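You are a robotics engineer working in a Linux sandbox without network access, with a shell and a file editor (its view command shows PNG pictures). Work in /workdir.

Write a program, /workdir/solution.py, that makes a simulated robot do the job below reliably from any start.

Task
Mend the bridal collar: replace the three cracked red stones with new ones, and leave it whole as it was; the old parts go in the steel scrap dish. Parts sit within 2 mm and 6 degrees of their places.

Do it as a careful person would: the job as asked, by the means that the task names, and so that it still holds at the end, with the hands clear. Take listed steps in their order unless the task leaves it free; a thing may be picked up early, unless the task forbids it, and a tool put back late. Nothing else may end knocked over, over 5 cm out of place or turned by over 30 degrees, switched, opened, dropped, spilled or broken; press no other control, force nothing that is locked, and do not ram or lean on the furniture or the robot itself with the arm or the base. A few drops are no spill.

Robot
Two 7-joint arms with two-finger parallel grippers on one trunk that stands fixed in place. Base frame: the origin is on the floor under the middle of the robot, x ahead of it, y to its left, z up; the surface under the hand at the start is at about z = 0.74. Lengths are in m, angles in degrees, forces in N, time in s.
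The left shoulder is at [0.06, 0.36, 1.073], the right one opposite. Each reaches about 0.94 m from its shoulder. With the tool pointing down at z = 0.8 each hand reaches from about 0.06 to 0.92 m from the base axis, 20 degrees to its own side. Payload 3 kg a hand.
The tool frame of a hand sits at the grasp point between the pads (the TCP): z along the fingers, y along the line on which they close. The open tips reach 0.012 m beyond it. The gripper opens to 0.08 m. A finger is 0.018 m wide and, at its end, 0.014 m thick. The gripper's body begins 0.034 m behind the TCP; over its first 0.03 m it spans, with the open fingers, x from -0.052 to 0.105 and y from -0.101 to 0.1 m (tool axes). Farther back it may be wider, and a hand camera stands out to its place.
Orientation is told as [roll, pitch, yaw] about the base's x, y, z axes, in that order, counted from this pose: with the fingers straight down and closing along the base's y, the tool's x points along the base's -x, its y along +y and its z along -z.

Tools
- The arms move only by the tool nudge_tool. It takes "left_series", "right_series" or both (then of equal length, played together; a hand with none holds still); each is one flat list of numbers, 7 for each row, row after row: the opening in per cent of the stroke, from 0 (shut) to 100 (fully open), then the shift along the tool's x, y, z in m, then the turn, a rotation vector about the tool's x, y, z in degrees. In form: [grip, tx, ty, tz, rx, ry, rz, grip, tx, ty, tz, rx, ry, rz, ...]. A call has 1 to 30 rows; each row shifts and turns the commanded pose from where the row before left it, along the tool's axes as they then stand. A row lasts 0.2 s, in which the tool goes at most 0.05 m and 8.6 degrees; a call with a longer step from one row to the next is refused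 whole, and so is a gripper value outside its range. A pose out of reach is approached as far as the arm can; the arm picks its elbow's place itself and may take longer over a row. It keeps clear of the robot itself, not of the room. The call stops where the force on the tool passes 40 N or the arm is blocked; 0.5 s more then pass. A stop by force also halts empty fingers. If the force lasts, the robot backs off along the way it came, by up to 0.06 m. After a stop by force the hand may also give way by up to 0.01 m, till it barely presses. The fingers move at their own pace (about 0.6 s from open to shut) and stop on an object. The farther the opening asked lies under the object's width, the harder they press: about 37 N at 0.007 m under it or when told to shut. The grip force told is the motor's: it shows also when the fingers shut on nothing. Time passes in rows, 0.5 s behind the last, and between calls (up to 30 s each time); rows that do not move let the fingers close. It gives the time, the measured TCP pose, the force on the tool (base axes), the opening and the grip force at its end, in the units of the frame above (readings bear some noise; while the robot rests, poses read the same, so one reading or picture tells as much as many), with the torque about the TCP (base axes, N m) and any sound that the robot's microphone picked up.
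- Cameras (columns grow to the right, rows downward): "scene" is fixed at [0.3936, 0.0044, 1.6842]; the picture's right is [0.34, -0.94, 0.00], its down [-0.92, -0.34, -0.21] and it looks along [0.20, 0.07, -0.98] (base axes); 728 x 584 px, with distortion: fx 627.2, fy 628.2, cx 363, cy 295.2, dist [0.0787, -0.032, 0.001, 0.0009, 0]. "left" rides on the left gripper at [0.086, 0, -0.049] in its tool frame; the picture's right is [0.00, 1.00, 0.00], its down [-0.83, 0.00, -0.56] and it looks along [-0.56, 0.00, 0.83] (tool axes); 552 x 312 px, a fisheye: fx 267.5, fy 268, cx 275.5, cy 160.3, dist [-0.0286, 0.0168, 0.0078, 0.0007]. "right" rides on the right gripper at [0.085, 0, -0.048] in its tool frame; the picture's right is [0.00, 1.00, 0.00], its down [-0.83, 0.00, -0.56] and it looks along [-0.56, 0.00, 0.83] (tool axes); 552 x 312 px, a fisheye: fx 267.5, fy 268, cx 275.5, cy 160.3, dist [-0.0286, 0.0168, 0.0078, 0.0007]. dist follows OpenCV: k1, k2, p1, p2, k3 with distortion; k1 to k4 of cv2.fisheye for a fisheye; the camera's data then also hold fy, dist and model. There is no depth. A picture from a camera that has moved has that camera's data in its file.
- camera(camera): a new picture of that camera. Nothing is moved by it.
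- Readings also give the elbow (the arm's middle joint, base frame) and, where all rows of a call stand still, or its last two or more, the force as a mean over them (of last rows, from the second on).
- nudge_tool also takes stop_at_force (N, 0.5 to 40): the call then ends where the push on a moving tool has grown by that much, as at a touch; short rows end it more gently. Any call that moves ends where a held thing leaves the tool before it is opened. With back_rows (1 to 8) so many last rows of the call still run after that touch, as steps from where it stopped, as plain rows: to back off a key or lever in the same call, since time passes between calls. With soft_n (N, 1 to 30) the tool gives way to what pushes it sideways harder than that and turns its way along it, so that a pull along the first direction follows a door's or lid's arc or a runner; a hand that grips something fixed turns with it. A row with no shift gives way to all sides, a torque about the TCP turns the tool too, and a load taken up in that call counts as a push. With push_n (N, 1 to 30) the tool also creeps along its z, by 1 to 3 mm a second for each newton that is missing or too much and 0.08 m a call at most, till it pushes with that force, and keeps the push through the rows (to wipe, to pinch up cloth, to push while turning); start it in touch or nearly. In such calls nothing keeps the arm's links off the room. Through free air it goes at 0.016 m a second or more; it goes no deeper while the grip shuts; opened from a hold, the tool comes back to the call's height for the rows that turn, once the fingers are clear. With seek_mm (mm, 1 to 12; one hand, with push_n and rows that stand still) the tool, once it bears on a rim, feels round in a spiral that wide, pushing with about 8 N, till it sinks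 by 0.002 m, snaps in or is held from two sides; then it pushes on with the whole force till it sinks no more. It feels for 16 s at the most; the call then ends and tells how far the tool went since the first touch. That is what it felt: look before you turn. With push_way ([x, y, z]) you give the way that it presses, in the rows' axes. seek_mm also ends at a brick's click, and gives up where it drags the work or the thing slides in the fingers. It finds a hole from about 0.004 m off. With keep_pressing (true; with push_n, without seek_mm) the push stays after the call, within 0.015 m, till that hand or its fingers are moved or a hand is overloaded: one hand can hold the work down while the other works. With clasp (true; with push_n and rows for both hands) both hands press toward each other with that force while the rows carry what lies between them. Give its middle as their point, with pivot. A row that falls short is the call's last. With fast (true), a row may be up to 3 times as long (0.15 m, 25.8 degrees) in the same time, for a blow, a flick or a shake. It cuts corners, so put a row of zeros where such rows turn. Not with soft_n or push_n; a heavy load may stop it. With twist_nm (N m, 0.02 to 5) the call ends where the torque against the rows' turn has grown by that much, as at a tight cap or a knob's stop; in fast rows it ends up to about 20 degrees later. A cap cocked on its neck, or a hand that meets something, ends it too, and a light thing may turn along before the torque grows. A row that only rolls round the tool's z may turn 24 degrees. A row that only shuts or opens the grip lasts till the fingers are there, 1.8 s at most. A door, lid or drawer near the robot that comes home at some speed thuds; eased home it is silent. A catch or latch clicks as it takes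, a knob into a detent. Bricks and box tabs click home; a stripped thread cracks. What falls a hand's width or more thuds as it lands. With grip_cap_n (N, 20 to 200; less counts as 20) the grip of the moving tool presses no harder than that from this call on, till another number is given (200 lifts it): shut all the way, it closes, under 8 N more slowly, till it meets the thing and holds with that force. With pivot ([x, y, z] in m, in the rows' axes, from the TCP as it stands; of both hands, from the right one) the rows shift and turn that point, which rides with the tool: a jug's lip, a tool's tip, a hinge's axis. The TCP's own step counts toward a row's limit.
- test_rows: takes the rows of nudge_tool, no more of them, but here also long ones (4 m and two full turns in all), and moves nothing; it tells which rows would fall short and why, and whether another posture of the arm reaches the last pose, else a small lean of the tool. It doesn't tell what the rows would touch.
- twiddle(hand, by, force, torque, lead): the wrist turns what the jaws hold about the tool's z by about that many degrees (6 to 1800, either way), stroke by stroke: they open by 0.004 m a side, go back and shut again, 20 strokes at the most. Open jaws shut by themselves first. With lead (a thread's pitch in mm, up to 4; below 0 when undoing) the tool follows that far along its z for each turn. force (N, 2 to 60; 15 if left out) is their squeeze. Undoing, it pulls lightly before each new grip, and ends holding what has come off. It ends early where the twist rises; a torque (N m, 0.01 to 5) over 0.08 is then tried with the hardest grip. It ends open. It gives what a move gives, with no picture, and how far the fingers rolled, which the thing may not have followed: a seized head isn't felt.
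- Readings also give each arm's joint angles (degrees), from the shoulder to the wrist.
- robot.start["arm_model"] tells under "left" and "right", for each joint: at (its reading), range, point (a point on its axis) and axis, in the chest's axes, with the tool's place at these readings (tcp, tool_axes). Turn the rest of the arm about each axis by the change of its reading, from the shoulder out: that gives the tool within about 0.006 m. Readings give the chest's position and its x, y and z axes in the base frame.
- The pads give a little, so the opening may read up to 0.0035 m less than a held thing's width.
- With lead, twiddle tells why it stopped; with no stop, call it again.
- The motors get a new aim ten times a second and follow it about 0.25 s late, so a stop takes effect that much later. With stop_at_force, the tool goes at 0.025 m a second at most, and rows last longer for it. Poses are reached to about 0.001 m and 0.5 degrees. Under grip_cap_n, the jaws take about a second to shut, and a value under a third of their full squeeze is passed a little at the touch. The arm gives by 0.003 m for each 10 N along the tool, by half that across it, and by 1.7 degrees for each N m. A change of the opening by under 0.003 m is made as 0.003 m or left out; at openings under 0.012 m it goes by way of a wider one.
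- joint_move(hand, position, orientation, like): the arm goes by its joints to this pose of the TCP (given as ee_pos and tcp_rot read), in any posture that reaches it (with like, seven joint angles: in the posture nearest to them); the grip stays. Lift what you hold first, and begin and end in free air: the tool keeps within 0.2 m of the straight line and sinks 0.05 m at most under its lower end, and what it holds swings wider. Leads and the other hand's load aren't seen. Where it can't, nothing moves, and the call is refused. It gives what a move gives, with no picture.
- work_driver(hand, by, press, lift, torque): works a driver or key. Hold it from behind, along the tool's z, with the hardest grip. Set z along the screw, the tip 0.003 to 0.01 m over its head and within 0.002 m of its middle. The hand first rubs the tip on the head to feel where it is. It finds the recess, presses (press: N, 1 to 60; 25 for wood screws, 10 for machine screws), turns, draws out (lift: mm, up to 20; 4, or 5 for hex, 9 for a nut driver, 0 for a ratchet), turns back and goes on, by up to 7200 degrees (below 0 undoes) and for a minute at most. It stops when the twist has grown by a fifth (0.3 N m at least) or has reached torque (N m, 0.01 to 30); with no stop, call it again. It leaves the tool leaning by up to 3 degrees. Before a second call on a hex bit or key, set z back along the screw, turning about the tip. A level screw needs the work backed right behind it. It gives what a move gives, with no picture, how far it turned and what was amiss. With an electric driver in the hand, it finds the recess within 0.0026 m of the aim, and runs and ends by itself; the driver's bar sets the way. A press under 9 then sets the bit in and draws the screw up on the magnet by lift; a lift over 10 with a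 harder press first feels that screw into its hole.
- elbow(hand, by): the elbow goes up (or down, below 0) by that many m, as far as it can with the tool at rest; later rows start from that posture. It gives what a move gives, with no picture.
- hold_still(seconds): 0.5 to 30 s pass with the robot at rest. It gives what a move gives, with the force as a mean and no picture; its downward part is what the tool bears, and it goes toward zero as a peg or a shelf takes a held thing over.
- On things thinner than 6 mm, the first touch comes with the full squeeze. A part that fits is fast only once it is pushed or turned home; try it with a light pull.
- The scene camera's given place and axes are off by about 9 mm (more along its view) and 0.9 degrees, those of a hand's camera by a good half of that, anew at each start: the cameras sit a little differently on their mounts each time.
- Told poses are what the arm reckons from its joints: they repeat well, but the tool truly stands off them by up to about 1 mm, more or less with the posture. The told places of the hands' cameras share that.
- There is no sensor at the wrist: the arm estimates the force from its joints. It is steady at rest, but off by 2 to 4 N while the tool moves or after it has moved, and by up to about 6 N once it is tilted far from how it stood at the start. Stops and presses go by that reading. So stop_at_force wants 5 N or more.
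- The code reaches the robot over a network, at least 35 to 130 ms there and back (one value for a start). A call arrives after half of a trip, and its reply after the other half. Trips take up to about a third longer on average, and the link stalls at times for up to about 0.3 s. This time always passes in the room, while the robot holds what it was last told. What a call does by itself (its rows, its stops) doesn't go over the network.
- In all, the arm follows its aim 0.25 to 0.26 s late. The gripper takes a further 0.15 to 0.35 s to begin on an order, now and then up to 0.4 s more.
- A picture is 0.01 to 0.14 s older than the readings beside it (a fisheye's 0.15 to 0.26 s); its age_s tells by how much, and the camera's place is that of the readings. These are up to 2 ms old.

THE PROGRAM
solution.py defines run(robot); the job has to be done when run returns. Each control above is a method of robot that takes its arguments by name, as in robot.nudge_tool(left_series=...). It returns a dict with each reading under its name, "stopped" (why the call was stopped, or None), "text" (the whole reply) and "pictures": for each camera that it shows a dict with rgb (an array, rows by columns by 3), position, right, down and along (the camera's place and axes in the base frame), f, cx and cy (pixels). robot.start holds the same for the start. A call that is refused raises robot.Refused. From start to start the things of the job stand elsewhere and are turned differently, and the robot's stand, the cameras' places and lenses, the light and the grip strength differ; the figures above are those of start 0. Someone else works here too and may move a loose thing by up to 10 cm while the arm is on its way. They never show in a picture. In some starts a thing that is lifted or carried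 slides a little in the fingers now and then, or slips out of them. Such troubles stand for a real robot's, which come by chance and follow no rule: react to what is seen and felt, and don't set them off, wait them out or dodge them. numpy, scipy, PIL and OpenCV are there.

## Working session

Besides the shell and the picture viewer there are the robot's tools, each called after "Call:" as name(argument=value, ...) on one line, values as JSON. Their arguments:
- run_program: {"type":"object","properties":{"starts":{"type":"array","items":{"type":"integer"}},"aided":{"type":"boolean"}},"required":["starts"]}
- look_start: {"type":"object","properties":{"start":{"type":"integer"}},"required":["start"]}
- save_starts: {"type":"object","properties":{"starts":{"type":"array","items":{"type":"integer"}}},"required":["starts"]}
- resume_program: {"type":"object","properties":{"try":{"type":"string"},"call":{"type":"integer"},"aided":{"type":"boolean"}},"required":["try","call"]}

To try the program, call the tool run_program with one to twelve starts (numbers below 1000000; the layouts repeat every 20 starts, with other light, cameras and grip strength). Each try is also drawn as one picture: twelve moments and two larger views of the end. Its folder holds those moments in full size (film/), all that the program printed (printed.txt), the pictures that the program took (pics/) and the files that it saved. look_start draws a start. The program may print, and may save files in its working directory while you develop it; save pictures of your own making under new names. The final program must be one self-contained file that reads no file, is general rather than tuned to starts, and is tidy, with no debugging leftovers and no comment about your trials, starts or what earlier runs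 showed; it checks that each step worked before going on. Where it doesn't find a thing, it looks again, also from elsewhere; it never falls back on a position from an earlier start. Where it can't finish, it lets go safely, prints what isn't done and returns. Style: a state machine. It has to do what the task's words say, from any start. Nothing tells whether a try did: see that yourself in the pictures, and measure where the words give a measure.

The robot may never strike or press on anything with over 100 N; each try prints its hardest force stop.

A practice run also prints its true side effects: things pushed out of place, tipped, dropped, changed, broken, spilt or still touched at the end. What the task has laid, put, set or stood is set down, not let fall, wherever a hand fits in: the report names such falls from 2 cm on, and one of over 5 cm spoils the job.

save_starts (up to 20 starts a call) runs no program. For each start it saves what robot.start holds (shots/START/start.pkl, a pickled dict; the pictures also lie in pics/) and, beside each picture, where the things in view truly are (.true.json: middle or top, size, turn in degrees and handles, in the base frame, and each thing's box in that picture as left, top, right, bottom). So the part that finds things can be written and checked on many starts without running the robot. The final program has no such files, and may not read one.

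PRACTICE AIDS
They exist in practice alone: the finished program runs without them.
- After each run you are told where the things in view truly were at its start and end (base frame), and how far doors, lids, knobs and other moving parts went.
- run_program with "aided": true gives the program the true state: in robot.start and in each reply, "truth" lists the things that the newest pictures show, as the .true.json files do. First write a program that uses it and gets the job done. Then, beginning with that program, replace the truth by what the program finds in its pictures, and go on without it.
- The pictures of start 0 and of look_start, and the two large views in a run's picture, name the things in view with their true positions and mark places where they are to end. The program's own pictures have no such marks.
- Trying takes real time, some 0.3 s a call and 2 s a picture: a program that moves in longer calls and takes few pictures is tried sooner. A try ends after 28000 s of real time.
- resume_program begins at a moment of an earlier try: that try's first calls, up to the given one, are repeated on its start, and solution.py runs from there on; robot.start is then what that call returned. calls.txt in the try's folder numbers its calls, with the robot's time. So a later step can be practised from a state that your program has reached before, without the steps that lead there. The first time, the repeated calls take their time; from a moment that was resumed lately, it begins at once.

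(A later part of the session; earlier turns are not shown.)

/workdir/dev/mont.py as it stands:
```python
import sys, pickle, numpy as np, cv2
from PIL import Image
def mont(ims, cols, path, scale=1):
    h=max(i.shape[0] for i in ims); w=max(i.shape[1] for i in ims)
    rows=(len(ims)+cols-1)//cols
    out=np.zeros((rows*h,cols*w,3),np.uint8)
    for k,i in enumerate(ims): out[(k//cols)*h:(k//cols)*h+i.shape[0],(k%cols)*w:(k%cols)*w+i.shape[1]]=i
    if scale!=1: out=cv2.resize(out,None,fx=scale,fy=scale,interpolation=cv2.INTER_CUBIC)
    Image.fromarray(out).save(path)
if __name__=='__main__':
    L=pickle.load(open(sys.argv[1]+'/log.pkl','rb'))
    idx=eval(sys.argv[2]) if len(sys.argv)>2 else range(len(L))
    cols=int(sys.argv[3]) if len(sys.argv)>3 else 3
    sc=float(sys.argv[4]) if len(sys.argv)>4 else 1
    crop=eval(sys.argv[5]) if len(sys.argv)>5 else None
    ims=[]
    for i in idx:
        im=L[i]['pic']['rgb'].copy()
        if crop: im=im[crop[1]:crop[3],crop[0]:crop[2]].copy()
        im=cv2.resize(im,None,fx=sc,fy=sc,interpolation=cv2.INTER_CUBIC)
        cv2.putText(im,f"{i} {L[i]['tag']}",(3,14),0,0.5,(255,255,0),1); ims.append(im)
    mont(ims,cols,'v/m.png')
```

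Call:
run_program(starts=[7], aided=true)

```text
start 7: the program ran to its end; ended at 48 s after 36 calls; force stops 0; side effects: nc worn4 is still touched; picture: runs/006_start7/film.png
truly, at the start (base frame, m): bridal collar middle [0.667, 0.022, 0.752], turned -87.0 degrees; red stone middle [0.678, 0.111, 0.76], turned -87.0 degrees; white stone middle [0.646, 0.102, 0.76], turned -87.0 degrees; red stone middle [0.494, 0.13, 0.748], turned -148.0 degrees; green stone middle [0.603, 0.052, 0.76], turned -87.0 degrees; red stone middle [0.588, 0.286, 0.757], turned -16.0 degrees; green stone middle [0.606, -0.014, 0.76], turned -87.0 degrees; red stone middle [0.626, -0.041, 0.76], turned -87.0 degrees; white stone middle [0.655, -0.059, 0.76], turned -87.0 degrees; red stone middle [0.525, 0.059, 0.748], turned 98.0 degrees; cracked red stone middle [0.619, 0.081, 0.76], turned -87.0 degrees; cracked red stone middle [0.598, 0.019, 0.76], turned -87.0 degrees; cracked red stone middle [0.688, -0.064, 0.76], turned -87.0 degrees; dish top [0.645, -0.155, 0.753], turned -90.0 degrees; steel scrap dish middle [0.645, -0.155, 0.758], turned -90.0 degrees; pink stone middle [0.625, 0.255, 0.765], turned 90.0 degrees
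truly, at the end (base frame, m): bridal collar middle [0.667, 0.025, 0.752], turned -87.0 degrees; red stone middle [0.678, 0.114, 0.76], turned -87.0 degrees; white stone middle [0.646, 0.104, 0.76], turned -87.0 degrees; red stone middle [0.494, 0.13, 0.748], turned -148.0 degrees; green stone middle [0.603, 0.054, 0.76], turned -87.0 degrees; red stone middle [0.588, 0.286, 0.757], turned -16.0 degrees; green stone middle [0.606, -0.012, 0.76], turned -87.0 degrees; red stone middle [0.626, -0.039, 0.76], turned -87.0 degrees; white stone middle [0.655, -0.056, 0.76], turned -87.0 degrees; red stone middle [0.525, 0.059, 0.748], turned 98.0 degrees; cracked red stone middle [0.619, 0.083, 0.76], turned -87.0 degrees; cracked red stone middle [0.603, 0.021, 0.763], turned -86.0 degrees; cracked red stone middle [0.688, -0.062, 0.76], turned -87.0 degrees; dish top [0.645, -0.155, 0.753], turned -90.0 degrees; grey work board middle [0.685, 0.05, 0.744], turned -90.0 degrees; steel scrap dish middle [0.645, -0.155, 0.758], turned -90.0 degrees
3.7, 14.5] gap 0.0168 40.0 stop None []
push left t 18.6 [0.5976, 0.0191, 0.7679] [0.1, -0.2, -87.3] F [-6.0, 4.1, 16.4] gap 0.0168 40.0 stop None []
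{'stopped': None, 'time_s': 18.6, 'chest position': [-0.0004, 0.0001, 1.0729], 'chest axes': [[1.0, 0.0, 0.0004], [0.0, 1.0, -0.0001], [-0.0004, 0.0001, 1.0]], 'pictures': {}}
     [('brida', [0.666, 0.022, 0.752], -87.0, 0), ('crack', [0.598, 0.019, 0.76], -87.0, 0)]
pull left t 21.2 [0.5981, 0.019, 0.7799] [-0.1, -0.2, -87.3] F [-0.6, 1.0, -2.3] gap 0.0168 40.1 stop None []
     [('brida', [0.666, 0.022, 0.764], -87.0, 0), ('crack', [0.598, 0.018, 0.772], -87.0, 0)]
 left t 22.0 [0.5979, 0.0208, 0.777] [0.2, 0.0, -86.8] F [-1.3, -0.4, -1.0] gap 0.0168 39.9 stop None []
[0, 0.002] left t 25.7 [0.5983, 0.021, 0.7677] [0.2, 0.0, -86.8] F [-5.6, 3.8, 13.3] gap 0.0168 40.4 stop None ['heard: pop']
     [('brida', [0.667, 0.024, 0.752], -87.0, 0), ('crack', [0.598, 0.021, 0.759], -86.0, 0)]
pull left t 28.3 [0.5984, 0.0216, 0.7809] [0.2, 0.0, -86.8] F [-0.6, -1.1, 0.8] gap 0.0166 39.9 stop None []
     [('brida', [0.667, 0.025, 0.752], -87.0, 0), ('crack', [0.598, 0.021, 0.773], -86.0, 0)]
 left t 29.1 [0.5977, 0.0185, 0.7776] [-0.3, -0.2, -87.3] F [-0.5, 0.0, 0.5] gap 0.0166 39.9 stop None []
[0, -0.003] left t 33.1 [0.5997, 0.0165, 0.7719] [0.2, -0.2, -86.9] F [-4.6, 2.6, 21.4] gap 0.0166 39.7 stop None []
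     [('brida', [0.667, 0.025, 0.752], -87.0, 0), ('crack', [0.6, 0.016, 0.763], -86.0, 0)]
pull left t 35.7 [0.5977, 0.0184, 0.7813] [-0.2, 0.1, -86.8] F [-0.3, -0.3, 0.7] gap 0.0166 40.1 stop None []
     [('brida', [0.667, 0.025, 0.752], -87.0, 0), ('crack', [0.597, 0.018, 0.773], -86.0, 0)]
 left t 36.5 [0.601, 0.0175, 0.778] [0.4, 0.2, -86.9] F [0.2, 0.8, 1.9] gap 0.0166 39.8 stop None []
[0.003, 0] left t 40.4 [0.6029, 0.0173, 0.7714] [0.2, -0.1, -87.4] F [-3.3, 2.2, 21.0] gap 0.0166 40.2 stop None []
     [('brida', [0.667, 0.025, 0.752], -87.0, 0), ('crack', [0.603, 0.017, 0.763], -87.0, 0)]
pull left t 43.0 [0.6011, 0.0187, 0.7809] [-0.1, 0.1, -87.4] F [-0.1, -1.3, 1.1] gap 0.0166 39.5 stop None []
     [('brida', [0.667, 0.025, 0.752], -87.0, 0), ('crack', [0.601, 0.018, 0.773], -87.0, 0)]
 left t 43.8 [0.6014, 0.022, 0.7781] [-0.1, 0.1, -86.9] F [-0.5, -0.6, 1.4] gap 0.0166 39.7 stop None []
[0, 0.004] left t 47.8 [0.6028, 0.0212, 0.7715] [0.4, -0.6, -86.9] F [-3.3, 1.3, 19.0] gap 0.0166 39.9 stop None []
     [('brida', [0.667, 0.025, 0.752], -87.0, 0), ('crack', [0.603, 0.021, 0.763], -86.0, 0)]
```

```bash
cd /workdir; head -18 runs/006_start7/printed.txt | cut -c1-300
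```

```text
 left t 2.8 [0.598, 0.0789, 0.8588] [-0.3, 0.1, -87.1] F [-0.7, -0.4, 1.6] gap 0.0316 0.0 stop None []
 left t 3.9 [0.5988, 0.0183, 0.778] [0.4, 0.1, -86.8] F [-0.4, -1.2, 0.6] gap 0.0316 0.1 stop None []
 left t 5.1 [0.5979, 0.0193, 0.768] [0.0, -0.2, -87.3] F [0.1, 0.8, 0.7] gap 0.0316 0.1 stop None []
 left t 6.2 [0.598, 0.0195, 0.7679] [0.0, -0.2, -87.3] F [-0.5, 1.4, 1.6] gap 0.0168 40.4 stop None []
pull left t 7.8 [0.5978, 0.0195, 0.7775] [-0.1, -0.2, -87.3] F [-0.8, -0.1, -2.6] gap 0.0168 39.7 stop None []
     [('brida', [0.666, 0.022, 0.761], -87.0, 0), ('crack', [0.598, 0.019, 0.77], -87.0, 0)]
push left t 9.4 [0.5976, 0.0192, 0.7682] [-0.1, -0.2, -87.3] F [-0.5, 0.1, -1.0] gap 0.0168 39.9 stop None []
push left t 10.5 [0.5975, 0.0192, 0.7679] [0.1, -0.2, -87.3] F [-0.8, 0.5, 0.9] gap 0.0168 40.1 stop None []
push left t 11.7 [0.5975, 0.0192, 0.7679] [0.1, -0.2, -87.3] F [-1.2, 0.7, 3.7] gap 0.0168 39.5 stop None []
push left t 12.8 [0.5975, 0.0192, 0.7679] [0.1, -0.2, -87.3] F [-1.7, 1.4, 5.9] gap 0.0168 39.9 stop None []
push left t 14.0 [0.5975, 0.0192, 0.7679] [0.1, -0.2, -87.3] F [-2.6, 2.1, 8.1] gap 0.0168 39.9 stop None []
push left t 15.1 [0.5976, 0.0192, 0.7679] [0.1, -0.2, -87.3] F [-3.2, 2.3, 10.2] gap 0.0168 40.3 stop None []
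push left t 16.3 [0.5976, 0.0192, 0.7679] [0.1, -0.2, -87.3] F [-4.2, 2.9, 11.9] gap 0.0168 40.0 stop None []
push left t 17.4 [0.5976, 0.0191, 0.7679] [0.1, -0.2, -87.3] F [-5.2, 3.7, 14.5] gap 0.0168 40.0 stop None []
push left t 18.6 [0.5976, 0.0191, 0.7679] [0.1, -0.2, -87.3] F [-6.0, 4.1, 16.4] gap 0.0168 40.0 stop None []
{'stopped': None, 'time_s': 18.6, 'chest position': [-0.0004, 0.0001, 1.0729], 'chest axes': [[1.0, 0.0, 0.0004], [0.0, 1.0, -0.0001], [-0.0004, 0.0001, 1.0]], 'pictures': {}}
     [('brida', [0.666, 0.022, 0.752], -87.0, 0), ('crack', [0.598, 0.019, 0.76], -87.0, 0)]
pull left t 21.2 [0.5981, 0.019, 0.7799] [-0.1, -0.2, -87.3] F [-0.6, 1.0, -2.3] gap 0.0168 40.1 stop None []
```

```bash
cd /workdir; cat > dev/lib0.py <<'EOF'
import numpy as np, cv2, pickle, os, sys
from scipy.spatial.transform import Rotation as Rot
R0 = np.diag([-1.,1.,-1.])
def rpy2R(r): return Rot.from_euler('xyz', r, degrees=True).as_matrix() @ R0
def R2rpy(R): return Rot.from_matrix(R @ R0.T).as_euler('xyz', degrees=True)
def ori(yaw=0,pitch=0,roll=0): return rpy2R([roll,pitch,yaw])
def rv(v): return Rot.from_rotvec(np.radians(v)).as_matrix()
class Bot:
    def __init__(s, robot):
        s.r=robot; s.last=robot.start; s.grip={h:100 for h in('left','right')}; s.log=[]; s.quiet=False
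        s.cmd={h:s.pose(h) for h in('left','right')}
    def pose(s,h): return np.array(s.last[h+'_ee_pos']), rpy2R(s.last[h+'_tcp_rot'])
    def heard(s): return ' '.join(l[7:] for l in s.last['text'].split('\n') if l.startswith('heard'))
    def show(s,h,tag='',force=False):
        r=s.last
        if s.quiet and not (tag or r['stopped'] or s.heard()): return
        print(tag,h[0],r['time_s'],r[h+'_ee_pos'],r[h+'_tcp_rot'],'F',r[h+'_wrist_force'],'gap',r[h+'_finger_gap'],r[h+'_grip_force'],r['stopped'] or '', s.heard())
    def move(s,h,p=None,R=None,grip=None,step=0.04,rstep=8,n=None,tag='',rest=0,**kw):
        p0,Ra=s.cmd[h]
        if R is None: R=Ra
        if p is None: p=p0
        if grip is not None: s.grip[h]=grip
        w=Rot.from_matrix(Ra.T@R).as_rotvec(); d=np.array(p)-p0
        if n is None: n=int(max(1,np.ceil(np.linalg.norm(d)/step),np.ceil(np.degrees(np.linalg.norm(w))/rstep)))
        rows=[]
        for i in range(n):
            Ri=Ra@Rot.from_rotvec(w*i/n).as_matrix()
            rows+= [s.grip[h]]+list(Ri.T@d/n)+list(np.degrees(w)/n)
        rows=[float(x) for x in rows+[s.grip[h],0,0,0,0,0,0]*rest]
        s.cmd[h]=(np.array(p,float),R)
        for i in range(0,len(rows),210):
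            s.last=s.r.nudge_tool(**{h+'_series':rows[i:i+210]},**kw)
            if s.last['stopped']: s.cmd[h]=s.pose(h); break
        if 'push_n' in kw: s.cmd[h]=s.pose(h)
        s.show(h,tag)
        return s.last
    def by(s,h,d,**kw): return s.move(h,s.cmd[h][0]+np.array(d),**kw)
    def pic(s,cam,tag=''):
        r=s.r.camera(camera=cam)
        rec={k:v for k,v in s.last.items() if k not in('pictures','arm_model')}
        rec.update({k:v for k,v in r.items() if k!='pictures'})
        rec['pic']={k:r['pictures'][cam][k] for k in r['pictures'][cam]}; rec['cam']=cam; rec['tag']=tag
        s.log.append(rec); return rec
    def save(s): pickle.dump(s.log,open('log.pkl','wb'))
def things(tr,name): return [t for t in tr if t['name']==name]
def ringcentre(col):
    a=np.radians(col['yaw']+90); return np.array(col['centre'])+0.0205*np.array([np.cos(a),np.sin(a),0])
EOF
cat > dev/e5.py <<'EOF'
def run(robot):
    b=Bot(robot); b.quiet=True
    b.move('right',[0.45,-0.4,1.0],ori())
    b.move('left',[0.55,0.1,0.98],ori())
    tr=b.pic('left')['truth']
    col=things(tr,'bridal collar')[0]; c=ringcentre(col)
    cr=sorted(things(tr,'cracked red stone'),key=lambda t:-t['centre'][1])
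    h='left'
    for st in cr[:2]:
        t=np.array(st['centre']); t[2]=0.768
        inw=c-t; inw[2]=0; inw/=np.linalg.norm(inw)
        yaw=np.degrees(np.arctan2(inw[1],inw[0]))-90   # tool y = inward
        R=ori(yaw)
        b.move(h,t+[0,0,0.03],R,grip=40)
        b.move(h,t,R,step=0.01)
        b.move(h,grip=0)
        piv=t+[0,0,-0.013]+0.0085*inw
        ax=np.cross([0,0,1],inw)
        for a in range(1,13):
            Q=rv(ax*a)
            b.move(h,piv+Q@(t-piv)+[0,0,0.0002*a],Q@R)
            if b.heard(): break
        print('angle',a,b.last['left_wrist_torque'])
        b.move(h,t+[0,0,0.008],R,step=0.002,tag='out')
        b.move(h,t+[0,0,0.002],R,step=0.002)
        for k in range(14):
            b.by(h,[0,0,-0.0015],rest=2)
            if b.heard(): break
            F=b.last['left_wrist_force']
        print('click after',F,k)
        b.move(h,t,R)
        b.move(h,grip=40)
        b.move(h,t+[0,0,0.03],R)
        tr=b.pic('left')['truth']; cr[1]=sorted(things(tr,'cracked red stone'),key=lambda s:np.linalg.norm(np.array(s['centre'])-cr[1]['centre']))[0]
    b.save()
EOF
cat dev/lib0.py dev/e5.py > solution.py
```

```text
(no output)
```

Call:
run_program(starts=[7,0,3], aided=true)

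```text
start 7: the program ran to its end; ended at 53 s after 46 calls; force stops 1, the hardest at 42 N; side effects: none; picture: runs/007_start7/film.png
truly, at the start (base frame, m): bridal collar middle [0.667, 0.022, 0.752], turned -87.0 degrees; red stone middle [0.678, 0.111, 0.76], turned -87.0 degrees; white stone middle [0.646, 0.102, 0.76], turned -87.0 degrees; red stone middle [0.494, 0.13, 0.748], turned -148.0 degrees; green stone middle [0.603, 0.052, 0.76], turned -87.0 degrees; red stone middle [0.588, 0.286, 0.757], turned -16.0 degrees; green stone middle [0.606, -0.014, 0.76], turned -87.0 degrees; red stone middle [0.626, -0.041, 0.76], turned -87.0 degrees; white stone middle [0.655, -0.059, 0.76], turned -87.0 degrees; red stone middle [0.525, 0.059, 0.748], turned 98.0 degrees; cracked red stone middle [0.619, 0.081, 0.76], turned -87.0 degrees; cracked red stone middle [0.598, 0.019, 0.76], turned -87.0 degrees; cracked red stone middle [0.688, -0.064, 0.76], turned -87.0 degrees; dish top [0.645, -0.155, 0.753], turned -90.0 degrees; steel scrap dish middle [0.645, -0.155, 0.758], turned -90.0 degrees; pink stone middle [0.625, 0.255, 0.765], turned 90.0 degrees
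truly, at the end (base frame, m): bridal collar middle [0.666, 0.022, 0.752], turned -88.0 degrees; red stone middle [0.679, 0.11, 0.76], turned -88.0 degrees; white stone middle [0.646, 0.101, 0.76], turned -88.0 degrees; red stone middle [0.494, 0.13, 0.748], turned -148.0 degrees; green stone middle [0.602, 0.052, 0.76], turned -88.0 degrees; red stone middle [0.588, 0.286, 0.757], turned -16.0 degrees; green stone middle [0.605, -0.014, 0.76], turned -88.0 degrees; red stone middle [0.625, -0.041, 0.76], turned -88.0 degrees; white stone middle [0.653, -0.059, 0.76], turned -88.0 degrees; red stone middle [0.525, 0.059, 0.748], turned 98.0 degrees; cracked red stone middle [0.619, 0.081, 0.761], turned -88.0 degrees; cracked red stone middle [0.597, 0.019, 0.76], turned -87.0 degrees; cracked red stone middle [0.686, -0.065, 0.76], turned -88.0 degrees; dish top [0.646, -0.155, 0.753], turned -90.0 degrees; grey work board middle [0.685, 0.05, 0.744], turned -90.0 degrees; steel scrap dish middle [0.646, -0.155, 0.758], turned -90.0 degrees
 l 10.6 [0.6203, 0.0804, 0.7684] [-0.8, 0.2, -130.1] F [-3.0, -0.2, 1.3] gap 0.0164 40.2  pop
angle 1 [0.07, -0.25, 0.1]
out l 11.9 [0.6194, 0.0811, 0.7749] [-0.3, 0.0, -130.1] F [-0.4, 1.1, -1.4] gap 0.0164 39.6  snap
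 l 29.0 [0.6219, 0.0811, 0.7691] [0.2, 0.1, -130.1] F [-0.9, 1.1, 5.2] gap 0.0166 40.4 stopped in row 1 (left hand): the force on the tool passed its limit at 42 N (the readings are from after the stop); the commanded pose is now the measured one pop
click after [-10.4, 7.3, 36.2] 13
 l 37.0 [0.598, 0.019, 0.7664] [-1.0, 0.1, -87.5] F [-0.4, -0.1, 0.4] gap 0.017 40.0  pop
angle 1 [-0.03, -0.13, 0.25]
out l 38.4 [0.597, 0.019, 0.7731] [-0.3, 0.1, -87.5] F [-0.1, 0.6, -1.4] gap 0.017 39.8  
 l 50.1 [0.5978, 0.0187, 0.7661] [-0.1, 0.0, -87.6] F [-10.2, 5.4, 23.2] gap 0.017 39.5  snap
click after [-9.6, 5.8, 21.7] 8

start 0: the program ran to its end; ended at 43 s after 38 calls; force stops 0; side effects: none; picture: runs/007_start0/film.png
truly, at the start (base frame, m): bridal collar middle [0.606, 0.028, 0.752], turned -110.0 degrees; red stone middle [0.651, 0.105, 0.76], turned -110.0 degrees; white stone middle [0.618, 0.109, 0.76], turned -110.0 degrees; red stone middle [0.572, 0.374, 0.748], turned -128.0 degrees; green stone middle [0.558, 0.08, 0.76], turned -110.0 degrees; red stone middle [0.509, 0.253, 0.757], turned 153.0 degrees; green stone middle [0.536, 0.018, 0.76], turned -110.0 degrees; red stone middle [0.544, -0.014, 0.76], turned -110.0 degrees; white stone middle [0.563, -0.042, 0.76], turned -110.0 degrees; red stone middle [0.557, 0.317, 0.757], turned -76.0 degrees; cracked red stone middle [0.585, 0.101, 0.76], turned -110.0 degrees; cracked red stone middle [0.541, 0.051, 0.76], turned -110.0 degrees; cracked red stone middle [0.591, -0.06, 0.76], turned -110.0 degrees; dish top [0.595, -0.167, 0.753], turned -90.0 degrees; steel scrap dish middle [0.595, -0.167, 0.758], turned -90.0 degrees; pink stone middle [0.572, 0.243, 0.765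], turned 90.0 degrees
truly, at the end (base frame, m): bridal collar middle [0.606, 0.028, 0.752], turned -110.0 degrees; red stone middle [0.651, 0.106, 0.76], turned -110.0 degrees; white stone middle [0.617, 0.11, 0.76], turned -110.0 degrees; red stone middle [0.572, 0.374, 0.748], turned -128.0 degrees; green stone middle [0.558, 0.081, 0.76], turned -110.0 degrees; red stone middle [0.509, 0.253, 0.757], turned 153.0 degrees; green stone middle [0.536, 0.019, 0.76], turned -110.0 degrees; red stone middle [0.544, -0.014, 0.76], turned -110.0 degrees; white stone middle [0.563, -0.042, 0.76], turned -110.0 degrees; red stone middle [0.558, 0.317, 0.757], turned -76.0 degrees; cracked red stone middle [0.585, 0.101, 0.76], turned -110.0 degrees; cracked red stone middle [0.541, 0.052, 0.76], turned -110.0 degrees; cracked red stone middle [0.591, -0.06, 0.76], turned -110.0 degrees; dish top [0.595, -0.167, 0.753], turned -90.0 degrees; grey work board middle [0.633, 0.038, 0.744], turned -90.0 degrees; purple stone middle [0.612, 0.225, 0.765], turned 90.0 degrees
 l 12.6 [0.585, 0.1007, 0.7685] [-1.0, 0.0, -153.4] F [1.1, 0.7, -0.5] gap 0.0164 37.2  pop
angle 1 [-0.11, 0.11, 0.02]
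out l 14.0 [0.5842, 0.1006, 0.7762] [0.1, 0.0, -153.4] F [2.6, -1.6, -1.2] gap 0.0164 36.8  
 l 21.1 [0.5847, 0.1009, 0.7685] [0.1, 0.0, -153.4] F [-2.3, 2.0, 13.7] gap 0.0164 36.7  snap
click after [0.6, 2.0, 10.3] 4
 l 33.4 [0.5419, 0.0506, 0.7707] [-7.1, 0.1, -109.5] F [1.8, -0.6, -0.5] gap 0.0168 36.9  pop
angle 7 [-0.05, 0.22, 0.04]
out l 34.5 [0.54, 0.0504, 0.7758] [0.1, -0.1, -109.4] F [0.4, -0.3, 0.0] gap 0.0168 37.3  
 l 40.4 [0.5406, 0.0507, 0.7675] [-0.1, 0.0, -109.3] F [-2.0, 1.1, 9.3] gap 0.0168 36.8  snap
click after [-2.4, 1.2, 10.0] 3

start 3: the program ran to its end; ended at 62 s after 58 calls; force stops 1, the hardest at 42 N; side effects: none; picture: runs/007_start3/film.png
truly, at the start (base frame, m): bridal collar middle [0.669, 0.104, 0.752], turned -104.0 degrees; red stone middle [0.706, 0.185, 0.76], turned -104.0 degrees; white stone middle [0.672, 0.186, 0.76], turned -104.0 degrees; red stone middle [0.583, 0.394, 0.757], turned 19.0 degrees; green stone middle [0.616, 0.151, 0.76], turned -104.0 degrees; red stone middle [0.544, 0.297, 0.748], turned -121.0 degrees; green stone middle [0.6, 0.087, 0.76], turned -104.0 degrees; red stone middle [0.611, 0.055, 0.76], turned -104.0 degrees; white stone middle [0.633, 0.03, 0.76], turned -104.0 degrees; red stone middle [0.674, 0.236, 0.757], turned 13.0 degrees; cracked red stone middle [0.641, 0.174, 0.76], turned -104.0 degrees; cracked red stone middle [0.602, 0.121, 0.76], turned -104.0 degrees; cracked red stone middle [0.663, 0.015, 0.76], turned -104.0 degrees; dish top [0.645, -0.105, 0.753], turned -90.0 degrees; pink stone middle [0.625, 0.305, 0.765], turned 90.0 degrees; purple stone middle [0.665, 0.287, 0.765], turned 90.0 degrees
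truly, at the end (base frame, m): bridal collar middle [0.669, 0.104, 0.752], turned -104.0 degrees; red stone middle [0.706, 0.185, 0.76], turned -104.0 degrees; white stone middle [0.673, 0.186, 0.76], turned -104.0 degrees; red stone middle [0.583, 0.394, 0.757], turned 19.0 degrees; green stone middle [0.617, 0.151, 0.76], turned -104.0 degrees; red stone middle [0.544, 0.297, 0.748], turned -121.0 degrees; green stone middle [0.601, 0.087, 0.76], turned -104.0 degrees; red stone middle [0.612, 0.055, 0.76], turned -104.0 degrees; white stone middle [0.634, 0.03, 0.76], turned -104.0 degrees; red stone middle [0.674, 0.236, 0.757], turned 13.0 degrees; cracked red stone middle [0.641, 0.174, 0.76], turned -104.0 degrees; cracked red stone middle [0.603, 0.121, 0.761], turned -103.0 degrees; cracked red stone middle [0.663, 0.015, 0.76], turned -104.0 degrees; dish top [0.645, -0.105, 0.753], turned -90.0 degrees; grey work board middle [0.685, 0.1, 0.744], turned -90.0 degrees; purple stone middle [0.665, 0.287, 0.765], turned 90.0 degrees
 l 10.5 [0.6417, 0.1732, 0.7687] [0.1, 0.2, -147.4] F [-1.0, 2.5, 2.6] gap 0.0168 26.2  pop
angle 12 [0.22, 0.01, -0.01]
out l 21.0 [0.6414, 0.1733, 0.7749] [0.0, -0.1, -147.5] F [-0.6, 0.4, -1.3] gap 0.0168 25.9  
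 l 29.4 [0.6419, 0.1733, 0.7676] [0.0, 0.1, -147.5] F [-3.2, 1.9, 16.4] gap 0.0168 25.6  snap
click after [-1.0, 1.4, 14.3] 5
 l 40.4 [0.6032, 0.1208, 0.7683] [-5.2, -0.2, -104.0] F [0.3, 1.2, -0.3] gap 0.017 25.6  pop
angle 5 [0.27, 0.04, 0.07]
out l 41.7 [0.6025, 0.1202, 0.775] [-0.2, 0.0, -104.0] F [0.2, 1.4, 0.4] gap 0.017 25.7  
 l 58.1 [0.6045, 0.1198, 0.7674] [-0.2, 0.0, -104.0] F [0.3, 0.0, 2.9] gap 0.017 26.1 stopped in row 3 (left hand): the force on the tool passed its limit at 42 N (the readings are from after the stop); the commanded pose is now the measured one 
click after [1.0, 0.6, 5.2] 13
```

```bash
cd /workdir; cat > dev/e6.py <<'EOF'
def run(robot):
    b=Bot(robot); b.quiet=True
    b.move('right',[0.45,-0.4,1.0],ori())
    b.move('left',[0.55,0.1,0.98],ori())
    tr=b.pic('left')['truth']
    col=things(tr,'bridal collar')[0]; c=ringcentre(col)
    cr=sorted(things(tr,'cracked red stone'),key=lambda t:-t['centre'][1])
    h='left'
    for st in cr[:2]:
        t=np.array(st['centre']); t[2]=0.768
        inw=c-t; inw[2]=0; inw/=np.linalg.norm(inw)
        yaw=np.degrees(np.arctan2(inw[1],inw[0]))-90   # tool y = inward
        R=ori(yaw)
        b.move(h,t+[0,0,0.03],R,grip=40)
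        b.move(h,t,R,step=0.01)
        b.move(h,grip=0)
        piv=t+[0,0,-0.013]+0.0085*inw
        ax=np.cross([0,0,1],inw)
        a=0
        while 'pop' not in b.heard() and a<14:
            a+=2
            Q=rv(ax*a)
            b.move(h,piv+Q@(t-piv)+[0,0,0.0003*a],Q@R)
        print('angle',a)
        b.by(h,[0,0,0.006],step=0.003)
        b.move(h,t+[0,0,0.010],R,step=0.002,tag='out')
        b.pic(h,'out')
        b.move(h,t+[0,0,0.001],R,step=0.002,tag='in')
        b.move(h,grip=35)
        b.pic(h,'released')
        b.move(h,t+[0,0,0.018],R,step=0.01)
        b.move(h,grip=0)
        b.pic(h,'shut')
        b.move(h,t+[0,0,0.014],R,rest=2)
        F0=np.array(b.last['left_mean force']); out=[]
        for k in range(14):
            F=np.array(b.last['left_mean force'])-F0
            out.append((round(b.pose(h)[0][2]*1000-700,1),)+tuple(np.round(F,0).astype(int).tolist()))
            if F[2]>30 or 'snap' in b.heard(): break
            b.by(h,[F[0]*0.00025,F[1]*0.00025,-0.0015],rest=2)
        print('press',*['%.1f:%d,%d,%d'%o for o in out])
        b.move(h,t+[0,0,0.02],R)
        b.pic(h,'done')
        b.move(h,t+[0,0,0.04],R,grip=40)
        tr=b.pic('left')['truth']; cr[1]=sorted(things(tr,'cracked red stone'),key=lambda s:np.linalg.norm(np.array(s['centre'])-cr[1]['centre']))[0]
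        print([s['centre'] for s in things(tr,'cracked red stone')])
    b.save()
EOF
cat dev/lib0.py dev/e6.py > solution.py
```

```text
(no output)
```

Call:
run_program(starts=[7,3,5], aided=true)

```text
start 7: the program ran to its end; ended at 51 s after 51 calls; force stops 0; side effects: none; picture: runs/008_start7/film.png
truly, at the start (base frame, m): bridal collar middle [0.667, 0.022, 0.752], turned -87.0 degrees; red stone middle [0.678, 0.111, 0.76], turned -87.0 degrees; white stone middle [0.646, 0.102, 0.76], turned -87.0 degrees; red stone middle [0.494, 0.13, 0.748], turned -148.0 degrees; green stone middle [0.603, 0.052, 0.76], turned -87.0 degrees; red stone middle [0.588, 0.286, 0.757], turned -16.0 degrees; green stone middle [0.606, -0.014, 0.76], turned -87.0 degrees; red stone middle [0.626, -0.041, 0.76], turned -87.0 degrees; white stone middle [0.655, -0.059, 0.76], turned -87.0 degrees; red stone middle [0.525, 0.059, 0.748], turned 98.0 degrees; cracked red stone middle [0.619, 0.081, 0.76], turned -87.0 degrees; cracked red stone middle [0.598, 0.019, 0.76], turned -87.0 degrees; cracked red stone middle [0.688, -0.064, 0.76], turned -87.0 degrees; dish top [0.645, -0.155, 0.753], turned -90.0 degrees; steel scrap dish middle [0.645, -0.155, 0.758], turned -90.0 degrees; pink stone middle [0.625, 0.255, 0.765], turned 90.0 degrees
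truly, at the end (base frame, m): bridal collar middle [0.667, 0.022, 0.752], turned -87.0 degrees; red stone middle [0.679, 0.111, 0.76], turned -87.0 degrees; white stone middle [0.646, 0.102, 0.76], turned -87.0 degrees; red stone middle [0.494, 0.13, 0.748], turned -148.0 degrees; green stone middle [0.603, 0.052, 0.76], turned -87.0 degrees; red stone middle [0.588, 0.286, 0.757], turned -16.0 degrees; green stone middle [0.607, -0.014, 0.76], turned -87.0 degrees; red stone middle [0.627, -0.041, 0.76], turned -87.0 degrees; white stone middle [0.655, -0.059, 0.76], turned -87.0 degrees; red stone middle [0.525, 0.059, 0.748], turned 98.0 degrees; cracked red stone middle [0.62, 0.081, 0.76], turned -87.0 degrees; cracked red stone middle [0.599, 0.019, 0.76], turned -87.0 degrees; cracked red stone middle [0.688, -0.064, 0.76], turned -87.0 degrees; dish top [0.645, -0.155, 0.753], turned -90.0 degrees; grey work board middle [0.685, 0.05, 0.744], turned -90.0 degrees; steel scrap dish middle [0.645, -0.155, 0.758], turned -90.0 degrees
 l 10.7 [0.6197, 0.0804, 0.7694] [-2.0, 0.2, -130.2] F [-1.3, 0.4, 2.5] gap 0.0164 40.0  pop
angle 2
out l 12.8 [0.6197, 0.0807, 0.778] [-0.1, -0.1, -130.1] F [-0.9, -0.5, -0.7] gap 0.0164 39.9  
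in l 14.4 [0.6201, 0.0812, 0.7695] [-0.1, -0.1, -130.1] F [-0.9, 0.0, 2.9] gap 0.0164 39.8  
 l 25.6 [0.6193, 0.0805, 0.7807] [0.1, 0.0, -130.1] F [-3.5, 1.5, 16.1] gap 0.0 26.4  snap
press 82.0:0,0,0 81.8:0,0,3 81.7:-2,0,7 81.6:-2,0,9 81.6:0,0,10 81.5:-2,1,14 80.7:-3,2,15
[[0.619, 0.081, 0.76], [0.598, 0.019, 0.76], [0.688, -0.065, 0.76]]
 l 32.9 [0.5993, 0.0187, 0.7694] [-2.1, 0.0, -87.3] F [-1.3, -0.1, 2.6] gap 0.0166 40.4  pop
angle 2
out l 35.0 [0.5989, 0.0194, 0.7782] [-0.1, -0.1, -87.2] F [-0.4, 0.2, 0.4] gap 0.0166 40.1  
in l 36.6 [0.5987, 0.0194, 0.7694] [-0.1, -0.1, -87.2] F [-0.9, 0.7, 3.2] gap 0.0166 40.6  
 l 48.4 [0.5983, 0.0189, 0.7806] [0.2, -0.2, -87.2] F [-3.4, 1.8, 16.3] gap 0.0 31.1  snap
press 81.7:0,0,0 81.7:0,0,2 81.6:-1,1,6 81.6:-3,2,8 81.5:-1,1,11 81.4:-2,0,13 80.6:-3,1,15
[[0.62, 0.081, 0.76], [0.599, 0.019, 0.76], [0.688, -0.064, 0.76]]

start 3: the program ran to its end; ended at 51 s after 50 calls; force stops 0; side effects: none; picture: runs/008_start3/film.png
truly, at the start (base frame, m): bridal collar middle [0.669, 0.104, 0.752], turned -104.0 degrees; red stone middle [0.706, 0.185, 0.76], turned -104.0 degrees; white stone middle [0.672, 0.186, 0.76], turned -104.0 degrees; red stone middle [0.583, 0.394, 0.757], turned 19.0 degrees; green stone middle [0.616, 0.151, 0.76], turned -104.0 degrees; red stone middle [0.544, 0.297, 0.748], turned -121.0 degrees; green stone middle [0.6, 0.087, 0.76], turned -104.0 degrees; red stone middle [0.611, 0.055, 0.76], turned -104.0 degrees; white stone middle [0.633, 0.03, 0.76], turned -104.0 degrees; red stone middle [0.674, 0.236, 0.757], turned 13.0 degrees; cracked red stone middle [0.641, 0.174, 0.76], turned -104.0 degrees; cracked red stone middle [0.602, 0.121, 0.76], turned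 -104.0 degrees; cracked red stone middle [0.663, 0.015, 0.76], turned -104.0 degrees; dish top [0.645, -0.105, 0.753], turned -90.0 degrees; pink stone middle [0.625, 0.305, 0.765], turned 90.0 degrees; purple stone middle [0.665, 0.287, 0.765], turned 90.0 degrees
truly, at the end (base frame, m): bridal collar middle [0.669, 0.104, 0.752], turned -104.0 degrees; red stone middle [0.706, 0.186, 0.76], turned -104.0 degrees; white stone middle [0.672, 0.186, 0.76], turned -104.0 degrees; red stone middle [0.583, 0.394, 0.757], turned 19.0 degrees; green stone middle [0.617, 0.151, 0.76], turned -104.0 degrees; red stone middle [0.544, 0.297, 0.748], turned -121.0 degrees; green stone middle [0.601, 0.087, 0.76], turned -104.0 degrees; red stone middle [0.612, 0.055, 0.76], turned -104.0 degrees; white stone middle [0.634, 0.03, 0.76], turned -104.0 degrees; red stone middle [0.674, 0.236, 0.757], turned 13.0 degrees; cracked red stone middle [0.641, 0.174, 0.76], turned -104.0 degrees; cracked red stone middle [0.602, 0.121, 0.76], turned -104.0 degrees; cracked red stone middle [0.664, 0.015, 0.76], turned -104.0 degrees; dish top [0.645, -0.105, 0.753], turned -90.0 degrees; grey work board middle [0.685, 0.1, 0.744], turned -90.0 degrees; purple stone middle [0.665, 0.287, 0.765], turned 90.0 degrees
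 l 11.3 [0.6413, 0.173, 0.7692] [-1.8, -0.1, -147.4] F [0.2, 0.6, 0.8] gap 0.0168 26.1  pop
angle 2
out l 13.4 [0.641, 0.1739, 0.7777] [-0.3, -0.1, -147.4] F [0.1, 0.5, 0.1] gap 0.0168 25.6  
in l 15.0 [0.6412, 0.1737, 0.7689] [-0.3, -0.1, -147.4] F [0.3, 0.7, 0.3] gap 0.0168 25.9  
 l 26.6 [0.6414, 0.1736, 0.7799] [0.1, 0.3, -147.5] F [-0.3, 0.0, 13.5] gap 0.0 20.3  snap
press 81.4:0,0,0 81.3:0,0,2 81.2:0,0,6 81.2:-1,1,8 81.1:-1,1,11 81.0:-2,0,14 79.9:-1,0,14
[[0.641, 0.174, 0.76], [0.602, 0.121, 0.76], [0.663, 0.015, 0.76]]
 l 33.1 [0.6024, 0.1205, 0.7672] [-0.1, -0.1, -104.2] F [0.7, 0.1, -0.4] gap 0.017 26.6  pop
angle 0
out l 35.4 [0.6023, 0.1206, 0.7769] [-0.2, -0.1, -104.2] F [1.1, 0.4, -1.9] gap 0.0168 26.7  
in l 37.0 [0.6023, 0.1204, 0.7686] [-0.1, -0.1, -104.2] F [-0.1, 0.7, 0.8] gap 0.0168 25.8  
 l 48.4 [0.6026, 0.1204, 0.78] [0.3, -0.1, -104.2] F [-0.2, 0.8, 15.0] gap 0.0 21.0  snap
press 81.7:0,0,0 81.2:-1,0,3 81.2:-1,0,5 81.1:-1,1,8 81.0:-2,0,12 81.0:-1,1,14 80.0:-1,1,15
[[0.641, 0.174, 0.76], [0.602, 0.121, 0.76], [0.664, 0.015, 0.76]]

start 5: the program ran to its end; ended at 55 s after 51 calls; force stops 0; side effects: none; picture: runs/008_start5/film.png
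truly, at the start (base frame, m): bridal collar middle [0.61, 0.105, 0.752], turned -93.0 degrees; red stone middle [0.632, 0.192, 0.76], turned -93.0 degrees; white stone middle [0.599, 0.187, 0.76], turned -93.0 degrees; red stone middle [0.545, 0.419, 0.757], turned 91.0 degrees; green stone middle [0.55, 0.142, 0.76], turned -93.0 degrees; red stone middle [0.617, 0.374, 0.757], turned -29.0 degrees; green stone middle [0.546, 0.076, 0.76], turned -93.0 degrees; red stone middle [0.563, 0.047, 0.76], turned -93.0 degrees; white stone middle [0.589, 0.026, 0.76], turned -93.0 degrees; red stone middle [0.498, 0.286, 0.749], turned 73.0 degrees; cracked red stone middle [0.57, 0.169, 0.76], turned -93.0 degrees; cracked red stone middle [0.542, 0.11, 0.76], turned -93.0 degrees; cracked red stone middle [0.621, 0.017, 0.76], turned -93.0 degrees; dish top [0.595, -0.105, 0.753], turned -90.0 degrees; pink stone middle [0.575, 0.305, 0.765], turned 90.0 degrees; stone holder middle [0.595, 0.305, 0.755], turned -90.0 degrees
truly, at the end (base frame, m): bridal collar middle [0.61, 0.105, 0.752], turned -93.0 degrees; red stone middle [0.631, 0.192, 0.76], turned -93.0 degrees; white stone middle [0.598, 0.187, 0.76], turned -93.0 degrees; red stone middle [0.545, 0.419, 0.757], turned 91.0 degrees; green stone middle [0.55, 0.142, 0.76], turned -93.0 degrees; red stone middle [0.617, 0.374, 0.757], turned -29.0 degrees; green stone middle [0.546, 0.076, 0.76], turned -93.0 degrees; red stone middle [0.562, 0.047, 0.76], turned -93.0 degrees; white stone middle [0.589, 0.026, 0.76], turned -93.0 degrees; red stone middle [0.498, 0.286, 0.749], turned 72.0 degrees; cracked red stone middle [0.57, 0.169, 0.76], turned -93.0 degrees; cracked red stone middle [0.541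, 0.109, 0.76], turned -94.0 degrees; cracked red stone middle [0.621, 0.017, 0.76], turned -93.0 degrees; dish top [0.595, -0.105, 0.753], turned -90.0 degrees; grey work board middle [0.635, 0.1, 0.744], turned -90.0 degrees; purple stone middle [0.615, 0.287, 0.765], turned 90.0 degrees
 l 12.3 [0.5699, 0.1684, 0.7694] [-1.9, -0.3, -137.2] F [-1.1, 1.7, 0.6] gap 0.0165 39.2  pop
angle 2
out l 14.5 [0.5696, 0.1688, 0.7781] [-0.1, -0.2, -137.2] F [-0.6, 1.9, -1.7] gap 0.0165 39.2  
in l 16.2 [0.5697, 0.1685, 0.7696] [-0.1, -0.2, -137.2] F [-0.8, 1.4, 0.6] gap 0.0165 39.5  
 l 28.7 [0.5697, 0.1686, 0.7798] [0.0, 0.0, -137.2] F [-1.9, 4.1, 15.2] gap 0.0 30.1  snap
press 82.4:0,0,0 81.3:2,0,1 81.2:1,0,5 81.1:0,1,8 81.1:-2,1,13 81.0:-2,0,14 79.8:-1,2,16
[[0.57, 0.169, 0.76], [0.542, 0.11, 0.76], [0.621, 0.017, 0.76]]
 l 36.6 [0.5421, 0.1098, 0.7696] [-2.0, 0.0, -94.0] F [-0.6, 2.5, 0.0] gap 0.0168 39.0  pop
angle 2
out l 38.9 [0.5419, 0.1103, 0.7779] [0.0, 0.1, -93.9] F [-1.8, 1.1, -1.0] gap 0.0168 39.0  
in l 40.6 [0.5411, 0.11, 0.7696] [-0.1, 0.0, -93.9] F [-1.7, 0.9, 2.2] gap 0.0168 38.8  
 l 52.9 [0.5417, 0.1096, 0.7801] [0.1, 0.0, -93.9] F [-5.9, 2.5, 16.9] gap 0.0 30.5  snap
press 82.4:0,0,0 81.3:1,0,0 81.2:0,0,4 81.0:-1,1,6 80.9:-2,0,10 80.9:-1,1,12 80.1:-4,1,17
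[[0.57, 0.169, 0.76], [0.541, 0.109, 0.76], [0.621, 0.017, 0.76]]
```

```bash
cd /workdir; python3 dev/mont.py runs/008_start5 "[1,2,3,4,6,7,8,9]" 4 3 "(210,182,340,312)"
```

```text
(no output)
```

View /workdir/v/m.png

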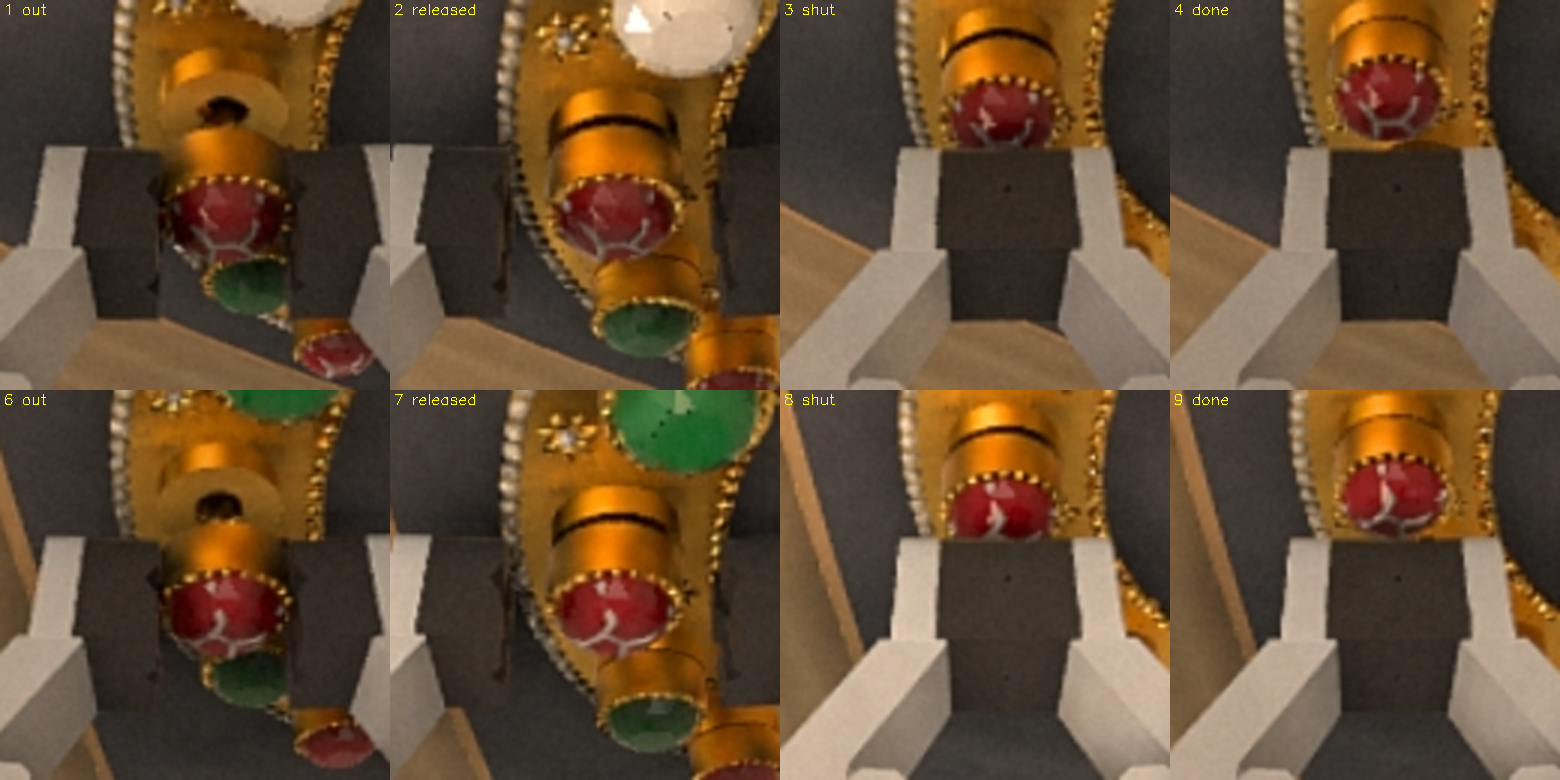

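```bash
cd /workdir; cat > dev/e7.py <<'EOF'
def st(b,near):
    r=b.r.camera(camera='scene')
    L=sorted(things(r['truth'],'red stone'),key=lambda s:np.linalg.norm(np.array(s['centre'])-near))
    print('   stone',L[0]['centre'],L[0]['tilt'])
def run(robot):
    b=Bot(robot)
    b.move('right',[0.55,-0.3,1.0],ori(90))
    t=np.array([0.525,0.059,0.7648])
    R=ori(-90)
    b.move('left',t+[0,0,0.06],R,grip=30)
    b.move('left',t+[0,0,0.005],R,step=0.02)
    b.move('left',t,R,step=0.005)
    b.pic('left','open')
    b.move('left',grip=0)
    b.pic('left','shut')
    b.move('left',t+[0,0,0.03],R,step=0.01)
    b.pic('left','up')
    H=np.array([0.52,0.0,0.88])
    RA=np.array([[0,0,1],[-1,0,0],[0,-1,0]],float).T
    RB=np.array([[0,0,1],[1,0,0],[0,1,0]],float).T
    b.move('left',[0.52,0.03,0.88],R)
    b.move('left',H+[0,0.016,0],RA)
    print(b.last['left_joint angles'],b.last['left_elbow'])
    b.move('right',H+[0,-0.09,0],RB,grip=45)
    print(b.last['right_joint angles'],b.last['right_elbow'])
    b.pic('left','far');b.pic('right','far');b.pic('scene')
    b.move('right',H+[0,-0.035,0],RB,step=0.02)
    b.pic('left','near');b.pic('right','near')
    st(b,H)
    b.move('right',H+[0,-0.0095,0],RB,step=0.005)
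    b.pic('left','at');b.pic('right','at')
    b.move('right',grip=0)
    b.pic('left','both');b.pic('right','both')
    b.move('left',grip=30)
    b.move('left',H+[0,0.07,0],RA)
    b.pic('left','done');b.pic('right','done')
    st(b,H)
    b.move('right',[0.52,-0.05,0.86],ori(90))
    b.pic('right','down')
    st(b,H)
    b.save()
EOF
cat dev/lib0.py dev/e7.py > solution.py
```

```text
(no output)
```

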